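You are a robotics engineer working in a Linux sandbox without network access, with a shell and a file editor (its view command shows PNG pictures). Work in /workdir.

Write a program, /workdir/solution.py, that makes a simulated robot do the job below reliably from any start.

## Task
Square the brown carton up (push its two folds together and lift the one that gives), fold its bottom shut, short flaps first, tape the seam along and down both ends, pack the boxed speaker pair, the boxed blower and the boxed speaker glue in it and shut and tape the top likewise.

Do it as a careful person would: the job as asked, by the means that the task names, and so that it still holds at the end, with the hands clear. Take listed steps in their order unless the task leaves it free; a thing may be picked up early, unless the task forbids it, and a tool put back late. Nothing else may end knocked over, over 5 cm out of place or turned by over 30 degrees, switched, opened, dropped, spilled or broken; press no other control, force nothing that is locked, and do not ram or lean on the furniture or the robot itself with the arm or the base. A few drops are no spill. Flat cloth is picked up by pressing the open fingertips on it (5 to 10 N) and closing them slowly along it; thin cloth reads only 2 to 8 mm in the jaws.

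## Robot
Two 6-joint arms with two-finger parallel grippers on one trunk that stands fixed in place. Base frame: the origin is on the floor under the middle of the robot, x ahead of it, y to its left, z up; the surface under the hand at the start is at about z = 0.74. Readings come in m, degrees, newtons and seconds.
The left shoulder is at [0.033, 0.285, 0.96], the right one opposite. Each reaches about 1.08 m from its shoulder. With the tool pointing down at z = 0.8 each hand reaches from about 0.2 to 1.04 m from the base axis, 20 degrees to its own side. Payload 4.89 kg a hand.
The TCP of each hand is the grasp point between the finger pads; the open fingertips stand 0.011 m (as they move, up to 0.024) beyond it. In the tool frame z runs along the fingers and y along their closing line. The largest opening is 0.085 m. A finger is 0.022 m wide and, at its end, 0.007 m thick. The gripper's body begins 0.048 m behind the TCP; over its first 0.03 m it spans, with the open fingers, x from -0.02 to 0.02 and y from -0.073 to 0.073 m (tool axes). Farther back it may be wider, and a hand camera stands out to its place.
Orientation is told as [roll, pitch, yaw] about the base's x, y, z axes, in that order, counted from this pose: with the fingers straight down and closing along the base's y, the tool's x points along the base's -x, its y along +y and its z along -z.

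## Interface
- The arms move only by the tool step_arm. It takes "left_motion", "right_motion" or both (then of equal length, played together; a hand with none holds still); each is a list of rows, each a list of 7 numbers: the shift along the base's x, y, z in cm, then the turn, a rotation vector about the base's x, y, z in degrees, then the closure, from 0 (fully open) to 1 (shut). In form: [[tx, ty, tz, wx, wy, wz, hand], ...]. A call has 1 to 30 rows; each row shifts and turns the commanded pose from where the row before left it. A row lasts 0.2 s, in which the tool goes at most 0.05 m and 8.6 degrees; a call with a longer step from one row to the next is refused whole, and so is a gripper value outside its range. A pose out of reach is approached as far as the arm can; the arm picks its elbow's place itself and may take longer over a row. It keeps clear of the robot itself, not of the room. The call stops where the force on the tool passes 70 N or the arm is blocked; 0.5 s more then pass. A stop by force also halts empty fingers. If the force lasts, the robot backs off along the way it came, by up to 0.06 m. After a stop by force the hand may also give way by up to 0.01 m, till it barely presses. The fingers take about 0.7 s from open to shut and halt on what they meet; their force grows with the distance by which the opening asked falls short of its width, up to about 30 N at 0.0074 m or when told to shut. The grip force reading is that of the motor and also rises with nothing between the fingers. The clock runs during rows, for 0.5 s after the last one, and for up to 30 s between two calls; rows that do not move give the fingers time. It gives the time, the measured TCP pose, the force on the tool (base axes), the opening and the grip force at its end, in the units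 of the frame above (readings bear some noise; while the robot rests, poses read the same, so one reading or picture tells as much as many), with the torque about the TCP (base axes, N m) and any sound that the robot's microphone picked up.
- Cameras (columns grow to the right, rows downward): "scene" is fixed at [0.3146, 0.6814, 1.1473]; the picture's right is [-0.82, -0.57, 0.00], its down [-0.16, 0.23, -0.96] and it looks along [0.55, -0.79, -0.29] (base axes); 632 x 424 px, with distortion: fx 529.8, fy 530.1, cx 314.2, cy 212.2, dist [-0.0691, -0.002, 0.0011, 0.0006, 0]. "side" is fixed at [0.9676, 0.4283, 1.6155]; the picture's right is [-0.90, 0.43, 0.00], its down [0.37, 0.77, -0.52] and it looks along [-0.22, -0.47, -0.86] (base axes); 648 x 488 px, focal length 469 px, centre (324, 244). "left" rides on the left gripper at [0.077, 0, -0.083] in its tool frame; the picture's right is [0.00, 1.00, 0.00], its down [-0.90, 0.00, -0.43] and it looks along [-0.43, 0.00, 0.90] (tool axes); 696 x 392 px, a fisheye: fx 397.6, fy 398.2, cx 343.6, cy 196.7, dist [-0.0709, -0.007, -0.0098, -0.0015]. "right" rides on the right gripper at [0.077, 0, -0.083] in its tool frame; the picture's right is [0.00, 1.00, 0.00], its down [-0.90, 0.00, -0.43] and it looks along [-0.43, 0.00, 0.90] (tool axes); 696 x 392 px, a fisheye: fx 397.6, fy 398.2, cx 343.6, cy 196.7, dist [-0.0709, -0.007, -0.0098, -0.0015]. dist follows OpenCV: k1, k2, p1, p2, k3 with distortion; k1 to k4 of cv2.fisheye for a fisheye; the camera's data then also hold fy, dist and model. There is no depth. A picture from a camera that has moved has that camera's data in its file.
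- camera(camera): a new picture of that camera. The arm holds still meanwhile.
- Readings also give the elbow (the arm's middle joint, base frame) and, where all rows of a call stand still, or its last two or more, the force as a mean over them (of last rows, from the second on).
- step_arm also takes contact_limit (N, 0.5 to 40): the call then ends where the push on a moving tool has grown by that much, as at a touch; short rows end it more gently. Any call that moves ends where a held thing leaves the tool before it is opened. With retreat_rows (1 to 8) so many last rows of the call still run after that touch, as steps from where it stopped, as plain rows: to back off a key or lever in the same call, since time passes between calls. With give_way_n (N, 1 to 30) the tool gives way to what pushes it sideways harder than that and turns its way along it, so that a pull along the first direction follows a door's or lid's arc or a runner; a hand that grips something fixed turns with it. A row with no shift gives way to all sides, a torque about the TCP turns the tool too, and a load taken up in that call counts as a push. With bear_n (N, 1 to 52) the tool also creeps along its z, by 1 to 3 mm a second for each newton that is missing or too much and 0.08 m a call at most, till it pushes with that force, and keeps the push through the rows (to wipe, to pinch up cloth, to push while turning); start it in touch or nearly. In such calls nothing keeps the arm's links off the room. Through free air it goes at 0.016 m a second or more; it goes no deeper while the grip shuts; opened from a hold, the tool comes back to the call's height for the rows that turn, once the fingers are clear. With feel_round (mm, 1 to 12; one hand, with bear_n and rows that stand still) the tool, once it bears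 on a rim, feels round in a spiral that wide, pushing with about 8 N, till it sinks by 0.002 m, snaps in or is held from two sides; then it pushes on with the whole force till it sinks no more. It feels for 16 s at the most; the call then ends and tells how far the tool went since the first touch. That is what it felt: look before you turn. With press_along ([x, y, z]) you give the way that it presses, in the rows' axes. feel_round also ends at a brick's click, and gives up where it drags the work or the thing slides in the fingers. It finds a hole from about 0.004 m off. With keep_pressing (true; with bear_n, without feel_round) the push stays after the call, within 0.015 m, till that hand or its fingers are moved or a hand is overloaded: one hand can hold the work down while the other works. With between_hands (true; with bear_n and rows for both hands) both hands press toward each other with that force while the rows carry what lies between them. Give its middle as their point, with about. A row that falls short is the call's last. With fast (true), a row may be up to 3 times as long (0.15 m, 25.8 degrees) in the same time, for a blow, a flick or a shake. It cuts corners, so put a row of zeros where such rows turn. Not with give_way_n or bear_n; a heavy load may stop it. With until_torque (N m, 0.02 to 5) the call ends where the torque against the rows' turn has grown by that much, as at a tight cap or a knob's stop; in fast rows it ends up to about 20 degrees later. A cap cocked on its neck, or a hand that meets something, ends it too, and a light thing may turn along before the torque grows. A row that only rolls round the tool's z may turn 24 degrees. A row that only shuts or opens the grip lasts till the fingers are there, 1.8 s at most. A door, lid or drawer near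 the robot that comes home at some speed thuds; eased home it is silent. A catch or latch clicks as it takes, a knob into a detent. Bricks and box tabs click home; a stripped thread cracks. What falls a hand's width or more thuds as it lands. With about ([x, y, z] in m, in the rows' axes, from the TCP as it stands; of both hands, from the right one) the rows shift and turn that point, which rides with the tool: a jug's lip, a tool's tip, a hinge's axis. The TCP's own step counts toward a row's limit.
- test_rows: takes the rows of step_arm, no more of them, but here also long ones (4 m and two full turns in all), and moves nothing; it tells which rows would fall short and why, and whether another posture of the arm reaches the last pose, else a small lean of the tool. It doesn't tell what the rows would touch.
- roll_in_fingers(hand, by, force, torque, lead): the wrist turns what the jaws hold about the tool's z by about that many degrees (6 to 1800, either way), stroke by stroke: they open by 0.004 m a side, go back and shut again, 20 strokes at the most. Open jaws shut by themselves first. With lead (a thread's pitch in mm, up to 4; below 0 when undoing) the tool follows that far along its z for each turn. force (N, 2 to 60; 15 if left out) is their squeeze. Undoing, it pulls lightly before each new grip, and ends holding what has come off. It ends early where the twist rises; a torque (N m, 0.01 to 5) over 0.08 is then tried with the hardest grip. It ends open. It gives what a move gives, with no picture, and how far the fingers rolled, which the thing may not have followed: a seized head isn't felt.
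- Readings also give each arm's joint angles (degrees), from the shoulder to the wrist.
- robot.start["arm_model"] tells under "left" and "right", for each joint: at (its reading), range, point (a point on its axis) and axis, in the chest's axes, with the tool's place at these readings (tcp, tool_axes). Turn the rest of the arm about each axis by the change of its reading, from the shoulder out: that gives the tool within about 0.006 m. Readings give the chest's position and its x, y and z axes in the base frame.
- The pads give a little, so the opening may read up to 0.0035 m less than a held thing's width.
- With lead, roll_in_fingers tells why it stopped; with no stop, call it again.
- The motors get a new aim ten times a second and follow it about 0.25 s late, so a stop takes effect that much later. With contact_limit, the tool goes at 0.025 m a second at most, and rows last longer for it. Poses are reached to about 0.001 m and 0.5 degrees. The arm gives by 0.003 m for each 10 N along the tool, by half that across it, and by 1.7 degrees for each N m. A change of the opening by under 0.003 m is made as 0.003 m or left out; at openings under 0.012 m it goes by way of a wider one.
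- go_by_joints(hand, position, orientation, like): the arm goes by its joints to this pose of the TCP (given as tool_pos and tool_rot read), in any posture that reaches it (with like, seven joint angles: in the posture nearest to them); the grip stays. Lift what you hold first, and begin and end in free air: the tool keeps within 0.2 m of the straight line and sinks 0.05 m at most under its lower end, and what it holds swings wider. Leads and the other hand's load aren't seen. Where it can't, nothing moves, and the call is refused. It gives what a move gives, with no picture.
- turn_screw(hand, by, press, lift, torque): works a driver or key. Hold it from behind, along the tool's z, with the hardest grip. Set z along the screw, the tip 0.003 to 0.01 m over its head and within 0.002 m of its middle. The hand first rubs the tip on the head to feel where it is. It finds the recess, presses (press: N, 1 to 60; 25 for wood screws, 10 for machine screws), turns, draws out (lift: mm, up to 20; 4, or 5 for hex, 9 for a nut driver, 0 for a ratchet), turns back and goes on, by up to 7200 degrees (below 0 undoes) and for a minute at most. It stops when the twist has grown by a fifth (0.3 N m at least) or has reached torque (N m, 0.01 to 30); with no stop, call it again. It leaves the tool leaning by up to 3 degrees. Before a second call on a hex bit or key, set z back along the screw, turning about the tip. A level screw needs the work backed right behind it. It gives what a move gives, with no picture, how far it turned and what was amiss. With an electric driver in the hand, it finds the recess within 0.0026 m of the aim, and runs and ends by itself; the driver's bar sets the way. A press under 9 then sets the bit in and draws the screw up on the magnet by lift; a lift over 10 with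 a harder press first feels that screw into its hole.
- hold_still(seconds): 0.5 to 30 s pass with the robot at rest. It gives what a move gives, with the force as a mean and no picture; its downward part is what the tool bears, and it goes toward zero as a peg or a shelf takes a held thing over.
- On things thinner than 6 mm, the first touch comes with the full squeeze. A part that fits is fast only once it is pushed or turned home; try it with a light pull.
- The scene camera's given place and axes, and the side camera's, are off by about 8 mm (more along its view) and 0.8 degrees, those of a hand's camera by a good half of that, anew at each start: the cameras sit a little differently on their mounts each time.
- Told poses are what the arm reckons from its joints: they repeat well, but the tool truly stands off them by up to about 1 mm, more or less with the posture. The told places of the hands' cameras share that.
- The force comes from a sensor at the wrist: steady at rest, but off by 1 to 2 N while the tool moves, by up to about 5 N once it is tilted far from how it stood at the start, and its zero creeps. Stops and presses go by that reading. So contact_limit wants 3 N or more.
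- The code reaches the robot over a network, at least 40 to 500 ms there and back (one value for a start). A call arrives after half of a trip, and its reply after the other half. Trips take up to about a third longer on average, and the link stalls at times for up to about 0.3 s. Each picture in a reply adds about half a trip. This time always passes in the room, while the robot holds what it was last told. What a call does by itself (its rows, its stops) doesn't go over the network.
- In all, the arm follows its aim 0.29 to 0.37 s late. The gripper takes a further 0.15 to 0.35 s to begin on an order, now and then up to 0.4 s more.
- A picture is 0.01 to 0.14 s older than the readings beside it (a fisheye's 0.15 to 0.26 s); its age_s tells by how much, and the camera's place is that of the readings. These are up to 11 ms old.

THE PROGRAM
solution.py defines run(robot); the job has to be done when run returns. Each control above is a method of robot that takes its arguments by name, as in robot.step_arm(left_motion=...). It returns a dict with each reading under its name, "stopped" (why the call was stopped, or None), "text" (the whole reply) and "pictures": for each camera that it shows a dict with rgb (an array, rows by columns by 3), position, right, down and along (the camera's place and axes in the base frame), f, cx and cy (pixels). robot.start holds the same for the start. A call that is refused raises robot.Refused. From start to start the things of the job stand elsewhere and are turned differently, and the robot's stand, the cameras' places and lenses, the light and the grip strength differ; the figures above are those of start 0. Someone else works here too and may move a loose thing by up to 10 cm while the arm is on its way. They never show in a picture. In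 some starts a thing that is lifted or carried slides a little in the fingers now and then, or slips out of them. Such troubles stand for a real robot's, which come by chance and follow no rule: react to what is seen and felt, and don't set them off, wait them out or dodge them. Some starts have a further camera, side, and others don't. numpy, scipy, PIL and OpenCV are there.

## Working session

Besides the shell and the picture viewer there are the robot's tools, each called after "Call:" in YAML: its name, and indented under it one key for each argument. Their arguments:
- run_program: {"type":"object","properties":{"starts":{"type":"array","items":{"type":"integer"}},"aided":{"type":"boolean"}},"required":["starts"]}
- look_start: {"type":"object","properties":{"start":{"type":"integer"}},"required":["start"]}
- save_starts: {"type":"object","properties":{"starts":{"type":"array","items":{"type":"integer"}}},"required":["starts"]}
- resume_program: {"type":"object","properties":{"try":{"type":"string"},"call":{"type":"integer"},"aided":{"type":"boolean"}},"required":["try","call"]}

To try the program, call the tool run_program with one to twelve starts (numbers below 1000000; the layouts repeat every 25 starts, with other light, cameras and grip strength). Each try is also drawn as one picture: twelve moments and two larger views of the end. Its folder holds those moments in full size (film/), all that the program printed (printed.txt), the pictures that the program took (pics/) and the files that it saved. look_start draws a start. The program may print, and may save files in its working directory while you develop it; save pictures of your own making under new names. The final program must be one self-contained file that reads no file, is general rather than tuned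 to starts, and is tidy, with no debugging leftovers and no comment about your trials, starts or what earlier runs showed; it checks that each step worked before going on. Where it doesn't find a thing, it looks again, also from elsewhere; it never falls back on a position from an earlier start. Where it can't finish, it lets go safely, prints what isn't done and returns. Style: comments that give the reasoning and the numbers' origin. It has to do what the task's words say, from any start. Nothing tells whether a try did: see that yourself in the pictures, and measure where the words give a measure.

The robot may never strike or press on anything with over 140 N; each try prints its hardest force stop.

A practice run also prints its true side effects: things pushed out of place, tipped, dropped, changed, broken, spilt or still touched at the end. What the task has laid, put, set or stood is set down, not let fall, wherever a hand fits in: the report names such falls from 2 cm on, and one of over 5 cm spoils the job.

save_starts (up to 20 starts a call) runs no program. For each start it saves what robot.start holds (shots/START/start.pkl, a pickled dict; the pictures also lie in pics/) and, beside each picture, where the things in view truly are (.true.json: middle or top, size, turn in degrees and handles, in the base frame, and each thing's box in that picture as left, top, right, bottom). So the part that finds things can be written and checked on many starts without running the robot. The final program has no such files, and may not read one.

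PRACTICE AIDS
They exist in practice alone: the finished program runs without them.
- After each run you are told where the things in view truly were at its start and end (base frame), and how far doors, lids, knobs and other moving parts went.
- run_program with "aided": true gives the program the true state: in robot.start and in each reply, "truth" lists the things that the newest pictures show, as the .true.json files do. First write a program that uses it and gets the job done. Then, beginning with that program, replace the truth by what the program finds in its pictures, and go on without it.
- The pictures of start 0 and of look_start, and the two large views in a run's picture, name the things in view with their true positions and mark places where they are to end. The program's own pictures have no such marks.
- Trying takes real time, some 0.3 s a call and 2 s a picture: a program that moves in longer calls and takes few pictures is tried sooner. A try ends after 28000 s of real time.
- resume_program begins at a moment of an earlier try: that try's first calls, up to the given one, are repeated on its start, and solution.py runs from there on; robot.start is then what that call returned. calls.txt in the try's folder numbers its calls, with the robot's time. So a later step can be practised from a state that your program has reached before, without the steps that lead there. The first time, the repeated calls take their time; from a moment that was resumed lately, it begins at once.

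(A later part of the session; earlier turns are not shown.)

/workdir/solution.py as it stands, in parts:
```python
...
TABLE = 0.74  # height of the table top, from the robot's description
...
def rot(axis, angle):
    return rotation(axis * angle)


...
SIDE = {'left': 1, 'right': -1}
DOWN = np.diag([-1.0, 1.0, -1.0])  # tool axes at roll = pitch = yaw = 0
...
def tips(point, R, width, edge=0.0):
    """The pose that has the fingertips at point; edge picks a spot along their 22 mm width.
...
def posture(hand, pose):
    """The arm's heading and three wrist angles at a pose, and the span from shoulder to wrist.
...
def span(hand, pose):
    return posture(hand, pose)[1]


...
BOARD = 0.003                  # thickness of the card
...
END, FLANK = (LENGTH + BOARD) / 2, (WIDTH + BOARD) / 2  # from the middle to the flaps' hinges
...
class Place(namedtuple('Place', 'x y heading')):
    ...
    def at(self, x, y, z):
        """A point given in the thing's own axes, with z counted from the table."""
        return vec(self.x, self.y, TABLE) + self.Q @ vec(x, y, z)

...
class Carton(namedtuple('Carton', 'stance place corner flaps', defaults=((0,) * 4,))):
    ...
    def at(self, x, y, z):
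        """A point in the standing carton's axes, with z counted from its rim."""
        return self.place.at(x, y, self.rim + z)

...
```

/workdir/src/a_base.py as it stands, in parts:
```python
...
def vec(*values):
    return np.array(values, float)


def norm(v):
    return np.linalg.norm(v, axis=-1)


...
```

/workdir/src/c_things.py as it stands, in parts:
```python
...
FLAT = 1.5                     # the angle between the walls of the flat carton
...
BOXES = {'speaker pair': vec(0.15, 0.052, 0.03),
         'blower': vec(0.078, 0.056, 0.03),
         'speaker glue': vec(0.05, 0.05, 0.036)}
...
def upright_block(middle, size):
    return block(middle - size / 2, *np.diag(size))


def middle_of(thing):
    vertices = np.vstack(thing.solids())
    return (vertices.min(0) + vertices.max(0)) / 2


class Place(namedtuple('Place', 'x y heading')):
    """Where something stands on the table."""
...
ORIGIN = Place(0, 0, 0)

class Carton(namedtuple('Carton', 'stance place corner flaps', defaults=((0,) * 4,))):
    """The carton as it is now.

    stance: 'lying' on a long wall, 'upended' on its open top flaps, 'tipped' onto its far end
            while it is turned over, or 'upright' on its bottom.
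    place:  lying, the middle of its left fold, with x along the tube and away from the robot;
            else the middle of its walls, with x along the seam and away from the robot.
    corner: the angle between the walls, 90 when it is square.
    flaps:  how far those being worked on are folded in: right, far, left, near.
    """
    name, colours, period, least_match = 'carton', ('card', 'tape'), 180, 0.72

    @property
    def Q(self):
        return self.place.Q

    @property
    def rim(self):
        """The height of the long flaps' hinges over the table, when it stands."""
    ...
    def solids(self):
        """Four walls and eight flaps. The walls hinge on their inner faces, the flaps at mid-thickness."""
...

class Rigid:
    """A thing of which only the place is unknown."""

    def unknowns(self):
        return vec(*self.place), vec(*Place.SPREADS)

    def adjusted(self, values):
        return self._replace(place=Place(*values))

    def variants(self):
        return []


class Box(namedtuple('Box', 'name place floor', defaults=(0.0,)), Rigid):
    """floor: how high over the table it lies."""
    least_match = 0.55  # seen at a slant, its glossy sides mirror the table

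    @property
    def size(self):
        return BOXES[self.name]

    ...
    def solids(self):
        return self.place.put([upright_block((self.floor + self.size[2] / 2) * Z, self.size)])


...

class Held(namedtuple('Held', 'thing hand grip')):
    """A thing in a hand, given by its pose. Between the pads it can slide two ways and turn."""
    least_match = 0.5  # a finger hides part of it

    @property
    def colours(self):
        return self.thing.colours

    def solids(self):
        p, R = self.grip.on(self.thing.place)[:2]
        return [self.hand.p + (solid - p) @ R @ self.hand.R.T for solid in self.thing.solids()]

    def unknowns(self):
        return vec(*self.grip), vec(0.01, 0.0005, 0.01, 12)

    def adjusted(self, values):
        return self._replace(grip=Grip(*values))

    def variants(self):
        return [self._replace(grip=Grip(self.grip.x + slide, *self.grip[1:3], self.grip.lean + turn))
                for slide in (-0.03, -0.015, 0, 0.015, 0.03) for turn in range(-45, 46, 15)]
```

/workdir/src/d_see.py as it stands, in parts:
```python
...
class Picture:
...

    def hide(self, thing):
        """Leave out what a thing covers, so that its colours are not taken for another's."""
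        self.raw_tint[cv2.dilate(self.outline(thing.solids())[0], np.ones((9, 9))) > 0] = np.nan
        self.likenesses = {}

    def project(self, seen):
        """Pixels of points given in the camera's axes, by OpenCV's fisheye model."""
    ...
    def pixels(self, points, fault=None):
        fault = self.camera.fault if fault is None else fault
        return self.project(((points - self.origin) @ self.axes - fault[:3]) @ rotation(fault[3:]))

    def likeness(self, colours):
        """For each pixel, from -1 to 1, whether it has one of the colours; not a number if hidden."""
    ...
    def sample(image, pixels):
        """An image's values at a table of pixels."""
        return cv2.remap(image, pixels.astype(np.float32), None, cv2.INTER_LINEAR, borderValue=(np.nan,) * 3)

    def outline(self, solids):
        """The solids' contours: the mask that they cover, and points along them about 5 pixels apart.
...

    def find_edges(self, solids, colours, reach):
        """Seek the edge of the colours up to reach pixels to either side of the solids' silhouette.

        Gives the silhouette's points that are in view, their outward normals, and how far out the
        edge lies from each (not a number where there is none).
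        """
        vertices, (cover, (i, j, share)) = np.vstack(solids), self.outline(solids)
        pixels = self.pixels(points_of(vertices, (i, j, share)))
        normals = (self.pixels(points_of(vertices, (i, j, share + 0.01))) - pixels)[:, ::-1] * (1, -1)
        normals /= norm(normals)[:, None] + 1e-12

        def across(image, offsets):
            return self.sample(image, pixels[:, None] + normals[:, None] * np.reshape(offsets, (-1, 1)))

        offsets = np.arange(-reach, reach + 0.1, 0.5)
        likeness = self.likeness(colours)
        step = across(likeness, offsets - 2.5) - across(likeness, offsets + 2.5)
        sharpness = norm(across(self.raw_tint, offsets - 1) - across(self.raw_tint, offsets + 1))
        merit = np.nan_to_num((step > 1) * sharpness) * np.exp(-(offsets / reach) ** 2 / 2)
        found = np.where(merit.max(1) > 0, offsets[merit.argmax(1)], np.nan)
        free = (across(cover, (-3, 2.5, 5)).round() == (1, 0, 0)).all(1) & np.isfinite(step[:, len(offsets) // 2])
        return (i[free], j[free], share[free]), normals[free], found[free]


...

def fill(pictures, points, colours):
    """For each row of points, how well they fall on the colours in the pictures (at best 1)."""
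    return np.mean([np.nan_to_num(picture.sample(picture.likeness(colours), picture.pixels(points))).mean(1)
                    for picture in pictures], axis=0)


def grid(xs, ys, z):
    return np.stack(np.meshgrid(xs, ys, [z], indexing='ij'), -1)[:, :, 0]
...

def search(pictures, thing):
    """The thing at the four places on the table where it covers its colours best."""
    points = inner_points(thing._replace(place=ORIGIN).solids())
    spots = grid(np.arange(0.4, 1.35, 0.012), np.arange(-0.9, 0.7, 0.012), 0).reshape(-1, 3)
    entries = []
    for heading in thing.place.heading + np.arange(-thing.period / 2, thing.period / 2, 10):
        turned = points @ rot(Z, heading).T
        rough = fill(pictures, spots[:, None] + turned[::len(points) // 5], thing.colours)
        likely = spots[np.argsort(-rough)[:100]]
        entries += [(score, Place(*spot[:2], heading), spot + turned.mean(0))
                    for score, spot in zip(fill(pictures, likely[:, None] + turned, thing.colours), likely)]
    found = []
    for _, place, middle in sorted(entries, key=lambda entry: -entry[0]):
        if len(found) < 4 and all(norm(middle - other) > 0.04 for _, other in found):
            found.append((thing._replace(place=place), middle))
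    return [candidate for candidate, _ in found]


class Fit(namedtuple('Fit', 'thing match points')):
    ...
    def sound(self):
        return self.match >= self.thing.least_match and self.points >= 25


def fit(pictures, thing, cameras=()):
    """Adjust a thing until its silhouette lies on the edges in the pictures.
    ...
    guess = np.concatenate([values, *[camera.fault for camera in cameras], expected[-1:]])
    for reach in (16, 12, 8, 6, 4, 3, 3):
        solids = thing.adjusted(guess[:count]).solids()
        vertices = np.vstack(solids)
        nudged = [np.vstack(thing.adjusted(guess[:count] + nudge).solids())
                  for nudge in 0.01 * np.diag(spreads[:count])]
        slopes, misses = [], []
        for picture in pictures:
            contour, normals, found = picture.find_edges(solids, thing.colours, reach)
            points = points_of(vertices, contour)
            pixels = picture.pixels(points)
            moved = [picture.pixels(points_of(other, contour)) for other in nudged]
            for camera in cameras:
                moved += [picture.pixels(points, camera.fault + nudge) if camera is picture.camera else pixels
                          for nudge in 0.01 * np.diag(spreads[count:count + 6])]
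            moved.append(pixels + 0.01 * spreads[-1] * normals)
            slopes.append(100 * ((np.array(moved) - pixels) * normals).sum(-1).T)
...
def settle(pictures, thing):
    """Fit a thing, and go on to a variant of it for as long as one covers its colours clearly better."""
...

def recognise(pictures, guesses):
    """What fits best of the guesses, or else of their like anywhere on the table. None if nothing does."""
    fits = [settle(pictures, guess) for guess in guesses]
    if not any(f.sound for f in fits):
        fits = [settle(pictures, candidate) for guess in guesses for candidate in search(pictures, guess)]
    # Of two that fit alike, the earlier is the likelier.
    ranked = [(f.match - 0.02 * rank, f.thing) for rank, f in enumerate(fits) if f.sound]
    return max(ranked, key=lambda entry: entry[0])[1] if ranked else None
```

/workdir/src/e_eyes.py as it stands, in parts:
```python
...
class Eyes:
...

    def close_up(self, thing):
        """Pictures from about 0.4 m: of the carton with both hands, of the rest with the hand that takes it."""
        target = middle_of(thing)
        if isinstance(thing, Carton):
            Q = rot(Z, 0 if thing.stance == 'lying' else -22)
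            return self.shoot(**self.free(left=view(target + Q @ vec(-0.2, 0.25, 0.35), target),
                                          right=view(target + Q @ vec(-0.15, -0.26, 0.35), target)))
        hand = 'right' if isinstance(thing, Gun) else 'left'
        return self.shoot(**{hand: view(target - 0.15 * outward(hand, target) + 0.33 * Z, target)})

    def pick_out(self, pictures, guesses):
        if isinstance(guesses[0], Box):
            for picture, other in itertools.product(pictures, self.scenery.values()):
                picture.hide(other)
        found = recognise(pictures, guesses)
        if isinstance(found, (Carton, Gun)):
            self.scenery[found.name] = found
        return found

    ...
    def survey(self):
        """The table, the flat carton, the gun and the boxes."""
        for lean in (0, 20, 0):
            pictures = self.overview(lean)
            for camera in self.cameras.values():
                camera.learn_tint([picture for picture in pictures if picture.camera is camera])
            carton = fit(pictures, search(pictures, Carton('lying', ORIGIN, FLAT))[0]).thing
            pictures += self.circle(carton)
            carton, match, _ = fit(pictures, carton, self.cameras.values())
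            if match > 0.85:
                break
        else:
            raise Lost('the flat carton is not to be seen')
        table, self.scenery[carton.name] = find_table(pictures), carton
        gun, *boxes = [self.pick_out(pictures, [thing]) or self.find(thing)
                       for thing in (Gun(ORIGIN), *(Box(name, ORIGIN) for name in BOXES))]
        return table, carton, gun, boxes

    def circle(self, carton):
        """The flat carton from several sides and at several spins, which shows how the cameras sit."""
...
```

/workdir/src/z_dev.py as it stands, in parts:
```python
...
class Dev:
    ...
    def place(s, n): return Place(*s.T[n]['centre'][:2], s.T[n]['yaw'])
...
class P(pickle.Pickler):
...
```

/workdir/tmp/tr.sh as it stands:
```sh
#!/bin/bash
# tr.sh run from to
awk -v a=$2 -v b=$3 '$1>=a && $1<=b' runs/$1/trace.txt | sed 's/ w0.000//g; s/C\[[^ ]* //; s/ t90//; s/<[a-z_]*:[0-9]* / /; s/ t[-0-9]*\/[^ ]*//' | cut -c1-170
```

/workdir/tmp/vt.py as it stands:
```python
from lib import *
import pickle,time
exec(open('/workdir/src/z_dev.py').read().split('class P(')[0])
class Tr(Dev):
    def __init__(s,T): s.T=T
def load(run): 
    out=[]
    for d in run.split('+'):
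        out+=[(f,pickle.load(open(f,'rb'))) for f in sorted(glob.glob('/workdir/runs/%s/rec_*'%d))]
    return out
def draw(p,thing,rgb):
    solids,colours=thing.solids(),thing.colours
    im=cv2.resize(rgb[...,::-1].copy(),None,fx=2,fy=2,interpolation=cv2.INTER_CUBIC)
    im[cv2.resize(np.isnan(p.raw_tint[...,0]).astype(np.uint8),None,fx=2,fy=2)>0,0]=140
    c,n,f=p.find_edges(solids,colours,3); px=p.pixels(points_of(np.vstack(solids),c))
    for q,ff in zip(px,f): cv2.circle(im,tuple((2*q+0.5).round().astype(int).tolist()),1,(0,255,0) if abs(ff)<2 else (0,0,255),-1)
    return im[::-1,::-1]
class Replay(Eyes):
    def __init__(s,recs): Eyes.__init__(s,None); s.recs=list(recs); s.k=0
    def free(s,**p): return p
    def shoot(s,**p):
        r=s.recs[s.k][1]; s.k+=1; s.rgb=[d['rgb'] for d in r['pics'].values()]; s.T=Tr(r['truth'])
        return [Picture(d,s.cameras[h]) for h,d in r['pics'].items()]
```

View /workdir/runs/051_start12/film.png

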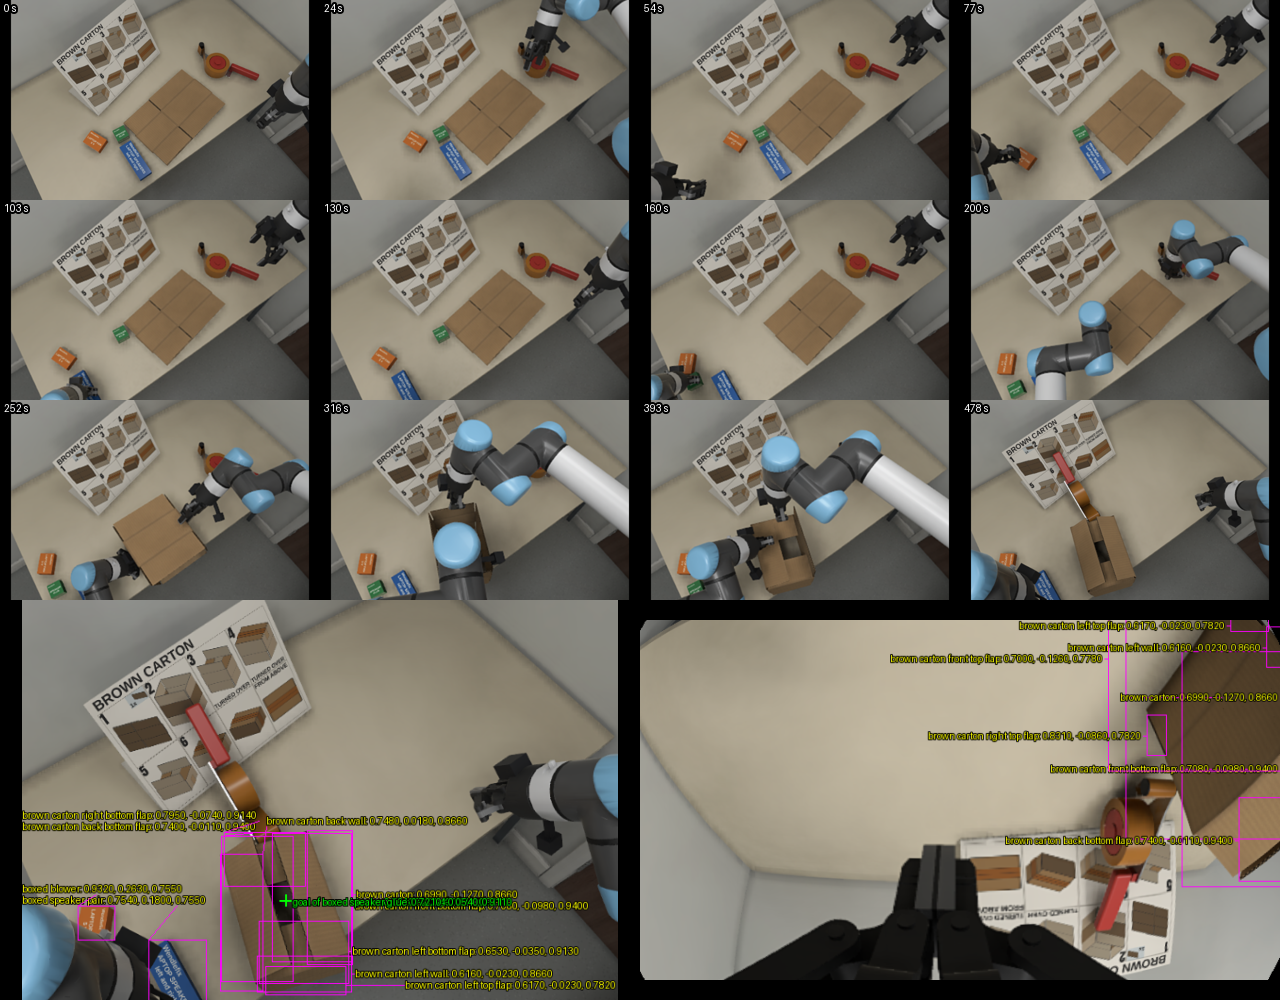

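```bash
cd /workdir && grep -l "held thing left" runs/*/trace.txt runs/*/printed.txt 2>/dev/null | wc -l; grep -H "held thing left" runs/*/trace.txt | sed 's/C\[.*t[-0-9]*\/[^ ]* //' | cut -c1-200 | tail -40; echo; ls runs | sed 's/_start/ /' | awk '{a[$1]=a[$1]" "$2} END{for(k in a) print k, a[k]}' | sort | tail -32
```

```text
24
runs/044_start24/trace.txt:81 overbend:500<square:958 R p[0.68,-0.212,0.89] F[1,-2,2] w0.030 stopped in row 9 (right hand): the held thing left the tool; 
runs/044_start24/trace.txt:98 quarter_turn:527<upend:965 L p[0.658,0.082,0.87] F[0,1,0] w0.058 R p[0.71,-0.201,0.87] F[1,2,2] w0.060 stopped in row 3 (left hand): the held thing left the tool;  
runs/045_start24/trace.txt:204 tape_seam:797<tape:986 L p[0.626,-0.036,0.936] F[0,0,1] w0.078 stopped in row 3 (left hand): the held thing left the tool;  
runs/046_start24/trace.txt:207 tape_seam:799<tape:988 L p[0.626,-0.037,0.936] F[0,0,0] w0.081 stopped in row 3 (left hand): the held thing left the tool;  
runs/046_start24/trace.txt:242 tape_seam:821<tape:988 L p[0.692,0.001,0.94] F[0,1,1] w0.079 stopped in row 3 (left hand): the held thing left the tool;  
runs/046_start24/trace.txt:384 fold_long_flaps:620<fold_long:982 R p[0.746,-0.124,0.89] F[0,0,0] w0.036 stopped in row 4 (right hand): the held thing left the tool; 
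runs/046_start24/trace.txt:436 tape_seam:799<tape:988 L p[0.633,-0.04,0.863] F[-1,0,1] w0.081 stopped in row 3 (left hand): the held thing left the tool;  
runs/046_start24/trace.txt:469 tape_seam:821<tape:988 L p[0.703,-0.008,0.866] F[0,0,1] w0.079 stopped in row 3 (left hand): the held thing left the tool;  
runs/047_start24/trace.txt:438 tape_seam:799<tape:988 L p[0.634,-0.039,0.864] F[-1,0,1] w0.081 stopped in row 3 (left hand): the held thing left the tool;  
runs/047_start24/trace.txt:471 tape_seam:821<tape:988 L p[0.701,-0.009,0.865] F[0,1,2] w0.071 stopped in row 3 (left hand): the held thing left the tool;  
runs/048_start12/trace.txt:84 overbend:505<square:964 R p[0.725,-0.186,0.874] F[-1,1,1] w0.029 stopped in row 5 (right hand): the held thing left the tool; 
runs/048_start12/trace.txt:148 fold_long_flaps:620<fold_long:982 R p[0.792,-0.104,0.956] F[0,0,1] w0.036 stopped in row 3 (right hand): the held thing left the tool; 
runs/048_start3/trace.txt:84 overbend:505<square:964 R p[0.719,-0.185,0.875] F[3,-2,-1] w0.030 stopped in row 5 (right hand): the held thing left the tool; 
runs/048_start3/trace.txt:148 fold_long_flaps:620<fold_long:982 R p[0.803,-0.11,0.957] F[1,0,0] w0.036 stopped in row 3 (right hand): the held thing left the tool; 
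runs/049_start7/trace.txt:83 overbend:507<square:969 R p[0.735,-0.134,0.877] F[0,1,0] w0.030 stopped in row 4 (right hand): the held thing left the tool; 
runs/049_start7/trace.txt:100 quarter_turn:533<upend:976 L p[0.714,0.083,0.87] F[0,-1,0] w0.060 R p[0.764,-0.201,0.87] F[-1,0,1] w0.060 stopped in row 3 (left hand): the held thing left the tool;  
runs/049_start7/trace.txt:289 quarter_turn:530<turn_over:1001 L p[0.754,0.037,0.895] F[-1,1,0] w0.061 R p[0.709,-0.156,0.899] F[2,-2,-1] w0.061 stopped in row 6 (left hand): the held thing left the to
runs/049_start7/trace.txt:293 quarter_turn:533<turn_over:1001 L p[0.777,0.037,0.797] F[0,1,0] w0.060 R p[0.699,-0.159,0.796] F[0,0,0] w0.060 stopped in row 4 (left hand): the held thing left the tool;
runs/050_start3/trace.txt:109 overbend:1006<<lambda>:1499 R p[0.7,-0.225,0.894] F[3,-3,1] w0.030 stopped in row 6 (right hand): the held thing left the tool; 
runs/050_start3/trace.txt:128 quarter_turn:1038<<lambda>:1505 L p[0.678,0.083,0.87] F[0,0,1] w0.060 R p[0.729,-0.201,0.87] F[0,-1,-2] w0.058 stopped in row 3 (right hand): the held thing left the tool
runs/050_start3/trace.txt:285 quarter_turn:1038<<lambda>:1546 L p[0.722,0.044,0.857] F[0,2,0] w0.060 R p[0.684,-0.164,0.858] F[3,-2,-2] w0.060 stopped in row 3 (left hand): the held thing left the too
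runs/050_start7/trace.txt:103 overbend:1005<<lambda>:1499 L p[0.744,0.144,0.866] F[0,-1,0] w0.000 stopped in row 9 (right hand): the held thing left the tool; 
runs/050_start7/trace.txt:301 quarter_turn:1035<<lambda>:1549 L p[0.769,0.038,0.895] F[-1,1,-1] w0.061 R p[0.719,-0.154,0.899] F[2,-1,-1] w0.061 stopped in row 8 (left hand): the held thing left the t
runs/050_start7/trace.txt:305 quarter_turn:1038<<lambda>:1549 L p[0.785,0.042,0.797] F[0,1,1] w0.060 R p[0.708,-0.162,0.796] F[0,1,0] w0.060 stopped in row 3 (left hand): the held thing left the tool;
runs/051_start1/trace.txt:120 overbend:1011<<lambda>:1508 R p[0.783,-0.168,0.878] F[0,0,2] w0.030 o[1,3,-2] stopped in row 12 (right hand): the held thing left the tool 
runs/051_start10/trace.txt:300 quarter_turn:1043<<lambda>:1555 L p[0.761,0.044,0.858] F[1,0,1] w0.059 R p[0.726,-0.164,0.858] F[-2,0,1] w0.060 stopped in row 3 (left hand): the held thing left the too
runs/051_start12/trace.txt:179 overbend:1010<<lambda>:1508 L p[0.739,0.013,0.805] F[0,1,-1] w0.000 stopped in row 4 (right hand): the held thing left the tool; 
runs/051_start12/trace.txt:183 overbend:1012<<lambda>:1508 R p[0.739,-0.185,0.876] F[0,0,1] w0.030 stopped in row 4 (right hand): the held thing left the tool; 
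runs/051_start12/trace.txt:201 quarter_turn:1043<<lambda>:1514 L p[0.718,0.083,0.871] F[0,1,0] w0.060 R p[0.769,-0.201,0.871] F[-1,0,1] w0.060 stopped in row 3 (left hand): the held thing left the too
runs/051_start12/trace.txt:281 tape_seam:1278<act:1681 R p[0.916,-0.11,1.068] F[0,1,1] w0.000 o[-3,0,8] stopped in row 24 (right hand): the held thing left the tool 
runs/051_start13/trace.txt:151 overbend:1011<<lambda>:1508 R p[0.697,-0.168,0.869] F[0,0,2] w0.029 stopped in row 15 (right hand): the held thing left the tool 
runs/051_start13/trace.txt:206 press:302<fold_long_flaps:1130 R p[0.772,-0.113,0.937] F[0,-1,3] w0.035 stopped in row 2 (right hand): the held thing left the tool; 
runs/051_start20/trace.txt:119 overbend:1012<<lambda>:1508 R p[0.699,-0.19,0.877] F[1,1,1] w0.029 stopped in row 4 (right hand): the held thing left the tool; 
runs/051_start4/trace.txt:110 overbend:1012<<lambda>:1508 R p[0.749,-0.183,0.875] F[0,0,2] w0.030 stopped in row 4 (right hand): the held thing left the tool; 
runs/051_start6/trace.txt:87 overbend:1010<<lambda>:1508 L p[0.698,0.07,0.808] F[1,1,-2] w0.000 stopped in row 4 (right hand): the held thing left the tool; 
runs/051_start6/trace.txt:284 quarter_turn:1041<<lambda>:1558 L p[0.74,0.031,0.846] F[0,3,-2] w0.060 R p[0.668,-0.154,0.845] F[1,-1,0] w0.060 stopped in row 4 (right hand): the held thing left the too
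runs/051_start6/trace.txt:286 quarter_turn:1042<<lambda>:1558 L p[0.739,0.031,0.798] F[0,3,-2] w0.060 R p[0.668,-0.154,0.798] F[0,-2,0] w0.060 stopped in row 3 (right hand): the held thing left the to

020  24
021  24
022  24
023  24
024  24
025  24
026  24
027  24
028  24
029  24
030  24
031  24
032  24
033  24
034  24
035  24
036  24
037  24
038  24
039  24
040  24
041  24
042  24
043  24
044  24
045  24
046  24
047  24
048  0 12 3 7
049  0 3 7
050  3 7
051  0 1 10 12 13 20 4 6
```

```bash
cd /workdir && python - <<'E'
import pickle
r=pickle.load(open('runs/051_start12/rec_0289_gun_grip.pkl','rb'))
for k,v in r['truth'].items():
    if 'carton ' not in k: print(k,{a:b for a,b in v.items() if a not in('name',)})
E
tail -12 runs/051_start12/calls.txt | cut -c1-200
```

```text
brown carton {'centre': [0.699, -0.127, 0.866], 'size': [0.22, 0.101, 0.004], 'yaw': -16.0, 'tilt': 90, 'foot_top_z': [0.816, 0.917]}
boxed speaker pair {'centre': [0.754, 0.18, 0.755], 'size': [0.15, 0.052, 0.03], 'yaw': 179.0, 'tilt': 0, 'foot_top_z': [0.74, 0.77]}
boxed blower {'centre': [0.932, 0.263, 0.755], 'size': [0.078, 0.056, 0.03], 'yaw': 146.0, 'tilt': 0, 'foot_top_z': [0.74, 0.77]}
boxed speaker glue {'centre': [0.823, 0.271, 0.758], 'size': [0.05, 0.05, 0.036], 'yaw': -95.0, 'tilt': 0, 'foot_top_z': [0.74, 0.776]}
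red tape gun {'centre': [1.04, -0.119, 0.82], 'size': [0.307, 0.125, 0.058], 'yaw': 178.0, 'tilt': 90, 'foot_top_z': [0.69, 0.949], 'handles': [[1.113, -0.121, 0.881]]}
279 454.2 s step_arm
280 455.9 s step_arm
281 461.8 s step_arm
282 464.2 s step_arm
283 466.1 s step_arm
284 470.6 s step_arm
285 471.6 s hold_still
286 471.7 s camera
287 473.4 s step_arm
288 474.4 s hold_still
289 474.5 s camera
290 478.0 s step_arm
```

```bash
cd /workdir/tmp && cat lib.py; cat > t5.py <<'E'
from vt import *
import sys
# all close-ups of boxes: error of the fit from the true place
rows=[];ims=[]
for run in sys.argv[1:]:
    recs=load(run); E=Replay(recs); E.survey()
    for k,(f,r) in enumerate(recs):
        if r['tag']!='close_up' or list(r['pics'])!=['left']: continue
        E.k=k; P=E.shoot(); p=P[0]
        best=None
        for n in BOXES:
            if 'boxed '+n not in E.T.T: continue
            b=Box(n,E.T.place('boxed '+n)); d=norm(p.pixels(middle_of(b))-p.centre)
            if d<25 and E.T.T['boxed '+n]['centre'][2]<0.76: best=b
        if not best: continue
        g=best._replace(place=Place(best.place.x+0.004,best.place.y-0.004,best.place.heading+3))
        F=settle(P,g); e=(vec(*F.thing.place)-best.place)*(1e3,1e3,1)
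        rows.append((run,f[-17:-13],best.name,e.round(1).tolist(),round(F.match,2)))
        if norm(e[:2])>3.5 or abs(e[2])>2.5 or F.match<0.7:
            print(rows[-1])
            im=draw(p,best,E.rgb[0])[392-130:392+130,696-130:696+130].copy(); cv2.putText(im,run[4:]+' '+f[-17:-13],(2,12),0,0.45,(0,0,0),1); ims.append(im)
print(len(rows),len(ims))
ims=ims[::max(1,len(ims)//10)][:10]
while len(ims)%5: ims.append(ims[0]*0)
cv2.imwrite('s.png',np.vstack([np.hstack(ims[i:i+5]) for i in range(0,len(ims),5)]))
E
python t5.py 051_start0 051_start10 051_start12 051_start20 051_start1 051_start4 051_start6 051_start13 | tail -40
```

```text
import glob,os
_s=''.join(open(f).read() for f in sorted(glob.glob('/workdir/src/[a-y]_*.py')))
exec(compile(_s,'lib_all','exec'))
open('/workdir/tmp/lib_all','w').write(_s)
np.set_printoptions(precision=4,suppress=True,linewidth=160)
('051_start0', '0025', 'speaker pair', [2.2, -2.2, 3.9], np.float64(0.6))
('051_start0', '0031', 'speaker glue', [11.4, -2.6, -1.0], np.float64(0.65))
('051_start0', '0046', 'speaker glue', [-1.0, -0.2, -0.5], np.float64(0.65))
('051_start0', '0061', 'speaker glue', [12.0, -1.4, 0.3], np.float64(0.63))
('051_start0', '0076', 'speaker glue', [12.0, -1.8, -0.0], np.float64(0.61))
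('051_start0', '0357', 'speaker glue', [12.3, -1.6, 0.0], np.float64(0.62))
('051_start10', '0031', 'speaker glue', [11.6, -5.3, 0.3], np.float64(0.64))
('051_start10', '0046', 'speaker glue', [-0.6, 0.8, -0.2], np.float64(0.65))
('051_start10', '0061', 'speaker glue', [-0.5, 0.9, -0.2], np.float64(0.65))
('051_start10', '0076', 'speaker glue', [-0.3, 0.1, 0.2], np.float64(0.63))
('051_start10', '0348', 'blower', [1.3, -1.4, 0.5], np.float64(0.69))
('051_start10', '0371', 'speaker glue', [-0.9, 0.4, 0.6], np.float64(0.63))
('051_start12', '0031', 'speaker glue', [8.3, -2.6, -0.5], np.float64(0.65))
('051_start12', '0057', 'speaker glue', [-2.6, -1.0, -0.1], np.float64(0.7))
('051_start12', '0131', 'speaker glue', [10.8, -2.7, 0.1], np.float64(0.6))
('051_start12', '0146', 'speaker glue', [-3.1, -0.9, 0.0], np.float64(0.63))
('051_start20', '0031', 'speaker glue', [11.4, -5.0, -0.6], np.float64(0.63))
('051_start20', '0046', 'speaker glue', [-0.1, 0.8, -0.9], np.float64(0.67))
('051_start20', '0061', 'speaker glue', [-0.2, 1.0, -0.8], np.float64(0.63))
('051_start20', '0076', 'speaker glue', [13.3, -5.6, -0.3], np.float64(0.6))
('051_start20', '0370', 'speaker glue', [0.0, 0.8, -0.3], np.float64(0.64))
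114 21
```

```bash
cd /workdir && for s in 1 4 13 10; do echo "== $s"; cut -c1-220 runs/051_start$s/printed.txt | grep -v "^\[[0-9]*\] grip" | head -16; done
```

```text
== 1
[22] table (-2 0.690 0.420) C (0.840 -0.073 -8.1) G (0.946 -0.528 28.7)
[136] at <lambda>:1514 quarter_turn:1042 both:222 C[0.705,-0.075,0.876] y-83 t91 a92 b0/-0/0/0 t0/0/0/-0
Trouble: [ 0.81 -0.19  0.87] is too far for the right hand
[146] find carton (upended (0.776 -0.064 -81.0) 90.8 (-0.092 0.573 0.896 1.064)) calls 8 GUESS (0.788 -0.030 0.096)
[322] at <lambda>:1558 quarter_turn:1042 both:222 C[0.757,-0.125,0.803] y170 t90 a88 b90/90/90/90 t0/0/1/0
Trouble: [0.82 0.03 0.8 ] is too far for the left hand
[357] at stow:1583 pick_box:1192 C[0.752,-0.125,0.792] y164 t90 a88 b90/90/90/90 t0/-0/1/0
Trouble: the blower is not between the fingers
[372] find blower (blower (0.770 0.100 55.1) 0.000) calls 6 GUESS (0.784 0.192 55.1)
[374] at stow:1583 pick_box:1189 C[0.753,-0.125,0.794] y164 t91 a88 b90/90/90/90 t0/-0/-4/0
Trouble: a finger came down on something at the blower
[388] at stow:1583 pick_box:1189 C[0.755,-0.123,0.799] y164 t92 a88 b90/90/90/90 t0/-0/-1/0
Trouble: a finger came down on something at the blower
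[402] at stow:1583 pick_box:1189 C[0.756,-0.119,0.806] y164 t95 a88 b90/90/90/90 t0/-0/-1/0
Trouble: a finger came down on something at the blower
[411] FAILED the blower does not go in (pack:1575)
== 4
[22] table (0 0.650 0.390) C (0.795 -0.106 6.6) G (0.983 -0.570 -6.7)
[302] at <lambda>:1558 quarter_turn:1042 both:222 C[0.721,-0.128,0.803] y158 t90 a87 b90/90/90/90 t0/0/1/0
Trouble: [0.79 0.03 0.8 ] is too far for the left hand
[308] find carton (upright (0.744 -0.054 -21.3) 92.4 (1.351 -0.017 3.1 -0.055)) calls 4 GUESS (0.751 -0.058 -10.7)
[520] 0@0 1@22 2@76 3@116 4@141 5@149 6@185 7@274 8@308 9@381 10@389 11@428 DONE t=954 C[0.715,-0.132,0.792] y158 t90 a87 b90/90/90/90 t90/90/90/90
== 13
[22] table (0 0.600 0.440) C (0.926 -0.026 -33.2) G (0.910 -0.530 12.6)
[63] at slide:1158 C[0.864,-0.118,0.742] y-123 t0 a2 b0/-0/0/0 t0/0/0/-0
Trouble: the thing to slide is not under the finger
[77] find speaker glue (speaker glue (0.632 -0.029 -18.7) 0.000) calls 6 GUESS (0.701 0.013 -17.9)
[105] find carton (lying (0.841 -0.066 -37.6) 2.0 (-0.272 -0.034 0.055 0.344)) calls 4 GUESS (0.802 -0.065 -33.3)
[106] at <lambda>:1506 open_up:964 both:222 C[0.772,-0.152,0.742] y-128 t0 a2 b0/-0/0/0 t0/0/0/-0
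Trouble: [ 0.85 -0.05  0.77] is too far for the left hand
[406] at stow:1587 C[0.673,-0.132,0.792] y156 t90 a88 b90/90/90/90 t1/0/1/0
Trouble: the speaker glue has slipped in the fingers
[586] 0@0 1@22 2@92 3@158 4@183 5@191 6@226 7@314 8@349 9@448 10@456 11@492 DONE t=1194 C[0.668,-0.137,0.792] y155 t90 a88 b90/90/90/90 t90/90/90/91
== 10
[22] table (0 0.640 0.340) C (0.840 -0.155 0.583) G (0.864 -0.676 12.0)
[31] find speaker glue (speaker glue (0.774 -0.085 65.3) 0.000) calls 3 OFF (11.6 -5.3 0.256)
[85] at <lambda>:1505 slide:1163 shift:228 C[0.764,-0.184,0.742] y-89 t0 a2 b0/-0/0/0 t0/0/0/-0
Trouble: the right hand fell short of its aim
[95] find carton (lying (0.763 -0.074 0.774) 2.1 (0.588 -0.002 0.152 0.167)) calls 8 GUESS (0.840 -0.155 0.587)
[526] 0@0 1@22 2@76 3@130 4@155 5@163 6@199 7@289 8@322 9@395 10@403 11@439 DONE t=988 C[0.71,-0.136,0.792] y156 t90 a88 b90/90/90/90 t90/90/90/92
```

View /workdir/tmp/s.png

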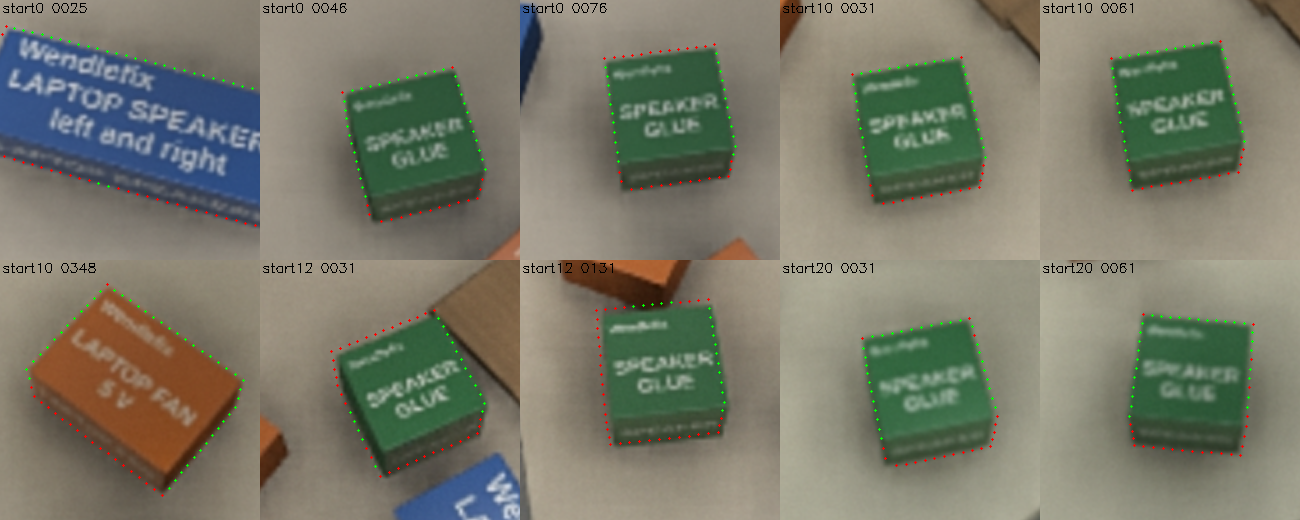

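```bash
cd /workdir && sed -n 1156,1164p runs/051_start10/solution.py; bash tmp/tr.sh 051_start10 80 88; bash tmp/tr.sh 051_start13 95 108; cd tmp; cat > t6.py <<'E'
from lib import *
for name,half,z,head in (('upend',END+BOARD/2,0.126,10),('tip',FLANK+BOARD/2,0.113,-10),('upright',FLANK+BOARD/2,0.0525,-22)):
  for x in (0.70,0.75,0.785,0.82):
    place=Place(x,-0.06,head); out=[]
    for hand,s in SIDE.items():
        for out_t in (40,):
          r=[]
          for pitch in (55,65,75,85):
            R = place.Q @ rot(Y, 90 - pitch) @ rot(X, -out_t * s) @ rot(Z, -90 * s) @ DOWN
            r.append(round(span(hand,tips(place.at(0, s * half, z+0.01), R, 0.06, -0.011)),3))
          out.append((hand,r))
    print(name,x,out)
for name,half,z,head in (('lying',END+BOARD/2,0.078,0),('upended',FLANK+BOARD/2,0.126,-22),('tipped',FLANK+BOARD/2,0.113,-10)):
    place=Place(0.75,-0.06,head)
    for hand,s in SIDE.items():
        for pitch in (55,65,75,85):
            R = place.Q @ rot(Y, - pitch) @ rot(X, -40 * s) @ rot(Z, -90 * s) @ DOWN
            po=tips(place.at(0, s * half, z), R, 0.06, -0.011)
            print(name,hand,pitch,posture(hand,po)[0].round(0),round(span(hand,po),2),'wrist z',(po.p-0.242*R[:,2])[2].round(3)-TABLE)
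E
python t6.py
```

```text
    arms.one(hand, raised(pose, 0.15), raised(pose, 0.025))
    if not arms.one(hand, raised(pose, -0.007), step=0.004, contact_limit=4):
        raise Trouble('the thing to slide is not under the finger')
    for offset in offsets:
        if norm(offset) > 0.001:
            arms.shift(hand, offset, step=0.012, bear_n=force, press_along=[0, 0, -1])
    arms.shift(hand, 0.02 * Z, step=0.01)
    arms.shift(hand, 0.12 * Z)

81 slide:1156<<lambda>:1505 R p[0.846,-0.34,0.801] F[-1,0,0] y-90 t0 a2 b0/-0/0/0  
82 slide:1157<<lambda>:1505 R p[0.846,-0.34,0.78] F[0,0,2] y-90 t0 a2 b0/-0/0/0 stopped in row 7 (right hand): the force on the tool changed 
83 slide:1161<<lambda>:1505 R p[0.752,-0.244,0.779] F[2,-2,6] y-89 t0 a2 b0/-0/0/0  
84 slide:1162<<lambda>:1505 R p[0.75,-0.243,0.796] F[0,0,0] y-89 t0 a2 b0/-0/0/0  
85 slide:1163<<lambda>:1505 R p[0.751,-0.244,0.837] F[-1,0,0] y-89 t0 a2 b0/-0/0/0  
86 withdraw:239 L p[0.703,-0.166,1.034] F[0,0,0] w0.085 R p[0.751,-0.243,0.837] F[-1,0,0] w0.012 y-89 t0 a2 b0/-0/0/0  
87 withdraw:244 L p[0.696,-0.156,1.073] F[0,0,0] w0.085 R p[0.74,-0.245,1.04] F[-1,0,0] w0.012 y-89 t0 a2 b0/-0/0/0  
88 shoot:821<shoot2:1662 L p[0.703,-0.166,1.038] F[-1,1,0] w0.085 R p[0.74,-0.517,1.035] F[0,0,0] w0.085 y-89 t0 a2 b0/-0/0/0  
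97 slide:1156<<lambda>:1505 R p[0.829,-0.18,0.8] F[0,0,2] y-123 t0 a2 b0/-0/0/0  
98 slide:1157<<lambda>:1505 R p[0.829,-0.18,0.778] F[1,0,3] y-123 t0 a2 b0/-0/0/0 stopped in row 8 (right hand): the force on the tool changed 
99 slide:1161<<lambda>:1505 R p[0.705,-0.218,0.778] F[3,0,7] y-128 t0 a2 b0/-0/0/0  
100 slide:1162<<lambda>:1505 R p[0.704,-0.219,0.796] F[0,0,0] y-128 t0 a2 b0/-0/0/0  
101 slide:1163<<lambda>:1505 R p[0.704,-0.219,0.915] F[0,0,1] y-128 t0 a2 b0/-0/0/0  
102 shoot:821<shoot2:1662 L p[0.561,-0.046,1.039] F[0,1,0] w0.085 R p[0.598,-0.396,1.032] F[0,1,1] w0.085 y-128 t0 a2 b0/-0/0/0  
106 open_up:962<<lambda>:1506 L p[0.841,-0.043,0.815] F[1,1,0] R p[0.602,-0.375,0.812] F[1,1,1] y-128 t0 a2 b0/-0/0/0  
107 withdraw:239 L p[0.842,-0.043,0.815] F[1,0,-1] w0.012 R p[0.601,-0.375,0.812] F[1,1,1] w0.012 y-128 t0 a2 b0/-0/0/0  
108 withdraw:244 L p[0.79,-0.013,1.039] F[0,0,0] w0.012 R p[0.602,-0.374,1.04] F[1,0,0] w0.012 y-128 t0 a2 b0/-0/0/0  
upend 0.7 [('left', [0.627, 0.594, 0.562, 0.531]), ('right', [0.733, 0.696, 0.657, 0.618])]
upend 0.75 [('left', [0.676, 0.643, 0.611, 0.579]), ('right', [0.782, 0.745, 0.706, 0.667])]
upend 0.785 [('left', [0.71, 0.677, 0.645, 0.613]), ('right', [0.817, 0.78, 0.741, 0.701])]
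upend 0.82 [('left', [0.744, 0.711, 0.679, 0.647]), ('right', [0.851, 0.814, 0.775, 0.736])]
tip 0.7 [('left', [0.749, 0.712, 0.674, 0.636]), ('right', [0.621, 0.586, 0.55, 0.516])]
tip 0.75 [('left', [0.797, 0.76, 0.722, 0.684]), ('right', [0.671, 0.635, 0.6, 0.565])]
tip 0.785 [('left', [0.831, 0.794, 0.755, 0.717]), ('right', [0.705, 0.67, 0.634, 0.6])]
tip 0.82 [('left', [0.865, 0.828, 0.789, 0.751]), ('right', [0.74, 0.705, 0.669, 0.635])]
upright 0.7 [('left', [0.803, 0.765, 0.726, 0.686]), ('right', [0.546, 0.515, 0.486, 0.459])]
upright 0.75 [('left', [0.851, 0.813, 0.774, 0.735]), ('right', [0.596, 0.565, 0.536, 0.51])]
upright 0.785 [('left', [0.885, 0.847, 0.808, 0.769]), ('right', [0.631, 0.601, 0.572, 0.545])]
upright 0.82 [('left', [0.919, 0.881, 0.842, 0.803]), ('right', [0.666, 0.636, 0.607, 0.58])]
lying left 55 [  6. -58.  55. -86.] 0.51 wrist z 0.18800000000000006
lying left 65 [  6. -67.  56. -87.] 0.52 wrist z 0.15900000000000003
lying left 75 [  6. -76.  56. -88.] 0.53 wrist z 0.128
lying left 85 [  6. -85.  56. -89.] 0.56 wrist z 0.09499999999999997
lying right 55 [ -7. -51.  45. -96.] 0.47 wrist z 0.18800000000000006
lying right 65 [ -7. -62.  44. -94.] 0.48 wrist z 0.15900000000000003
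lying right 75 [ -7. -73.  43. -93.] 0.5 wrist z 0.128
lying right 85 [ -7. -84.  43. -91.] 0.53 wrist z 0.09499999999999997
upended left 55 [   5.  -43.   37. -107.] 0.58 wrist z 0.236
upended left 65 [   4.  -55.   34. -103.] 0.59 wrist z 0.20699999999999996
upended left 75 [  4. -68.  33. -99.] 0.6 wrist z 0.17600000000000005
upended left 85 [  4. -83.  32. -93.] 0.63 wrist z 0.14300000000000002
upended right 55 [  6. -63.  74. -74.] 0.43 wrist z 0.236
upended right 65 [  7. -71.  77. -78.] 0.43 wrist z 0.20699999999999996
upended right 75 [  8. -78.  79. -82.] 0.45 wrist z 0.17600000000000005
upended right 85 [  8. -86.  80. -87.] 0.47 wrist z 0.14300000000000002
tipped left 55 [  7. -53.  47. -93.] 0.54 wrist z 0.22299999999999998
tipped left 65 [  7. -64.  47. -92.] 0.55 wrist z 0.19400000000000006
tipped left 75 [  7. -74.  47. -91.] 0.56 wrist z 0.16300000000000003
tipped left 85 [  6. -85.  47. -90.] 0.59 wrist z 0.13
tipped right 55 [  0. -59.  59. -83.] 0.45 wrist z 0.22299999999999998
tipped right 65 [  1. -68.  60. -85.] 0.45 wrist z 0.19400000000000006
tipped right 75 [  1. -77.  61. -87.] 0.47 wrist z 0.16300000000000003
tipped right 85 [  1. -86.  61. -89.] 0.49 wrist z 0.13
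```

```bash
cd /workdir && cp -r src dev/src_ctx6 && python - <<'E'
import re
def sub(f,a,b,n=1):
    s=open('src/'+f).read(); assert s.count(a)>=1,(f,a); assert n!=1 or s.count(a)==1,(f,a,s.count(a)); open('src/'+f,'w').write(s.replace(a,b))
# --- boxes by their top edges
sub('c_things.py',"""class Carton(namedtuple('Carton', 'stance place corner flaps', defaults=((0,) * 4,))):""","""class Thing:
    least_match = 0.72  # the share of its outline that must lie on edges
    dull_below = 0.0    # the height under which its outline cannot be trusted

    def variants(self):
        return []


class Carton(namedtuple('Carton', 'stance place corner flaps', defaults=((0,) * 4,)), Thing):""")
sub('c_things.py',"name, colours, period, least_match = 'carton', ('card', 'tape'), 180, 0.72","name, colours, period = 'carton', ('card', 'tape'), 180")
sub('c_things.py','''class Rigid:
    """A thing of which only the place is unknown."""

    def unknowns(self):
        return vec(*self.place), vec(*Place.SPREADS)

    def adjusted(self, values):
        return self._replace(place=Place(*values))

    def variants(self):
        return []


class Box(namedtuple('Box', 'name place floor', defaults=(0.0,)), Rigid):
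    """floor: how high over the table it lies."""
    least_match = 0.55  # seen at a slant, its glossy sides mirror the table
''','''class Rigid(Thing):
    """A thing of which only the place is unknown."""

    def unknowns(self):
        return vec(*self.place), vec(*Place.SPREADS)

    def adjusted(self, values):
        return self._replace(place=Place(*values))


class Box(namedtuple('Box', 'name place'), Rigid):
    dull_below = TABLE + 0.015  # seen at a slant, its glossy sides mirror the table
''')
sub('c_things.py',"upright_block((self.floor + self.size[2] / 2) * Z, self.size)","upright_block(self.size[2] / 2 * Z, self.size)")
sub('c_things.py',"class Held(namedtuple('Held', 'thing hand grip')):","class Held(namedtuple('Held', 'thing hand grip'), Thing):")
sub('d_see.py','''    def hide(self, thing):
        """Leave out what a thing covers, so that its colours are not taken for another's."""
        self.raw_tint[cv2.dilate(self.outline(thing.solids())[0], np.ones((9, 9))) > 0] = np.nan
        self.likenesses = {}

''','')
sub('d_see.py','''    def find_edges(self, solids, colours, reach):
        """Seek the edge of the colours up to reach pixels to either side of the solids' silhouette.
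''','''    def find_edges(self, thing, solids, reach):
        """Seek the edge of a thing's colours up to reach pixels to either side of its solids' silhouette.
''')
sub('d_see.py',"        likeness = self.likeness(colours)\n","        likeness = self.likeness(thing.colours)\n")
sub('d_see.py',"        return (i[free], j[free], share[free])","        free &= np.minimum(vertices[i, 2], vertices[j, 2]) > thing.dull_below\n        return (i[free], j[free], share[free])")
sub('d_see.py',"picture.find_edges(solids, thing.colours, reach)","picture.find_edges(thing, solids, reach)")
sub('d_see.py','''def fill(pictures, points, colours):
    """For each row of points, how well they fall on the colours in the pictures (at best 1)."""
    return np.mean([np.nan_to_num(picture.sample(picture.likeness(colours), picture.pixels(points))).mean(1)
                    for picture in pictures], axis=0)


''','')
sub('d_see.py','''def search(pictures, thing):
    """The thing at the four places on the table where it covers its colours best."""
    points =''','''def search(pictures, thing, others=()):
    """The thing at up to four places where it covers its colours best, outside what the others cover."""
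    maps = [picture.likeness(thing.colours).copy() for picture in pictures]
    for (picture, image), other in itertools.product(zip(pictures, maps), others):
        image[cv2.dilate(picture.outline(other.solids())[0], np.ones((9, 9))) > 0] = 0

    def fill(points):
        return np.mean([np.nan_to_num(picture.sample(image, picture.pixels(points))).mean(1)
                        for picture, image in zip(pictures, maps)], axis=0)

    points =''')
sub('d_see.py',"fill(pictures, spots[:, None] + turned[::len(points) // 5], thing.colours)","fill(spots[:, None] + turned[::len(points) // 5])")
sub('d_see.py',"zip(fill(pictures, likely[:, None] + turned, thing.colours), likely)]","zip(fill(likely[:, None] + turned), likely) if score > 0]")
sub('d_see.py',"self.points >= 25","self.points >= 16")
sub('d_see.py',"def recognise(pictures, guesses):","def recognise(pictures, guesses, others):")
sub('d_see.py',"for guess in guesses for candidate in search(pictures, guess)]","for guess in guesses for candidate in search(pictures, guess, others)]")
sub('e_eyes.py','''        if isinstance(guesses[0], Box):
            for picture, other in itertools.product(pictures, self.scenery.values()):
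                picture.hide(other)
        found = recognise(pictures, guesses)
''','''        # The tape and card in shade have the colour of the blower's box.
        found = recognise(pictures, guesses, self.scenery.values() if guesses[0].name == 'blower' else ())
''')
sub('e_eyes.py','''            carton = fit(pictures, search(pictures, Carton('lying', ORIGIN, FLAT))[0]).thing
            pictures += self.circle(carton)
            carton, match, _ = fit(pictures, carton, self.cameras.values())
            if match > 0.85:
                break
''','''            candidates = search(pictures, Carton('lying', ORIGIN, FLAT))
            if candidates:
                carton = fit(pictures, candidates[0]).thing
                pictures += self.circle(carton)
                carton, match, _ = fit(pictures, carton, self.cameras.values())
                if match > 0.85:
                    break
''')
E
sed -i 's/p.find_edges(solids,colours,3)/p.find_edges(thing,solids,3)/' tmp/vt.py; cd tmp; python t5.py 051_start0 051_start10 051_start12 051_start20 051_start1 051_start4 051_start6 051_start13 | tail -40; cat t1.py
```

```text
('051_start12', '0077', 'speaker pair', [-3.4, -1.1, 0.5], np.float64(0.98))
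('051_start12', '0122', 'speaker pair', [-3.7, -1.0, 0.5], np.float64(0.98))
('051_start12', '0140', 'speaker pair', [-3.6, -1.1, 0.5], np.float64(0.98))
114 3
from vt import *
import sys
for run in sys.argv[1:]:
    E=Replay(load(run)); t=time.time()
    table,c,g,bs=E.survey(); T=E.T
    def err(a,b,per): return '%.1f %.1f %.1f'%((a[0]-b[0])*1e3,(a[1]-b[1])*1e3,nearest_angle(a[2]-b[2],0,per))
    print(run,'%.1fs'%(time.time()-t),table,'| C',err(c.place,T.carton('lying',0).place,360),'| G',err(g.place,T.gun(),360),*['| '+err(b.place,T.place('boxed '+b.name),b.period) for b in bs])
```

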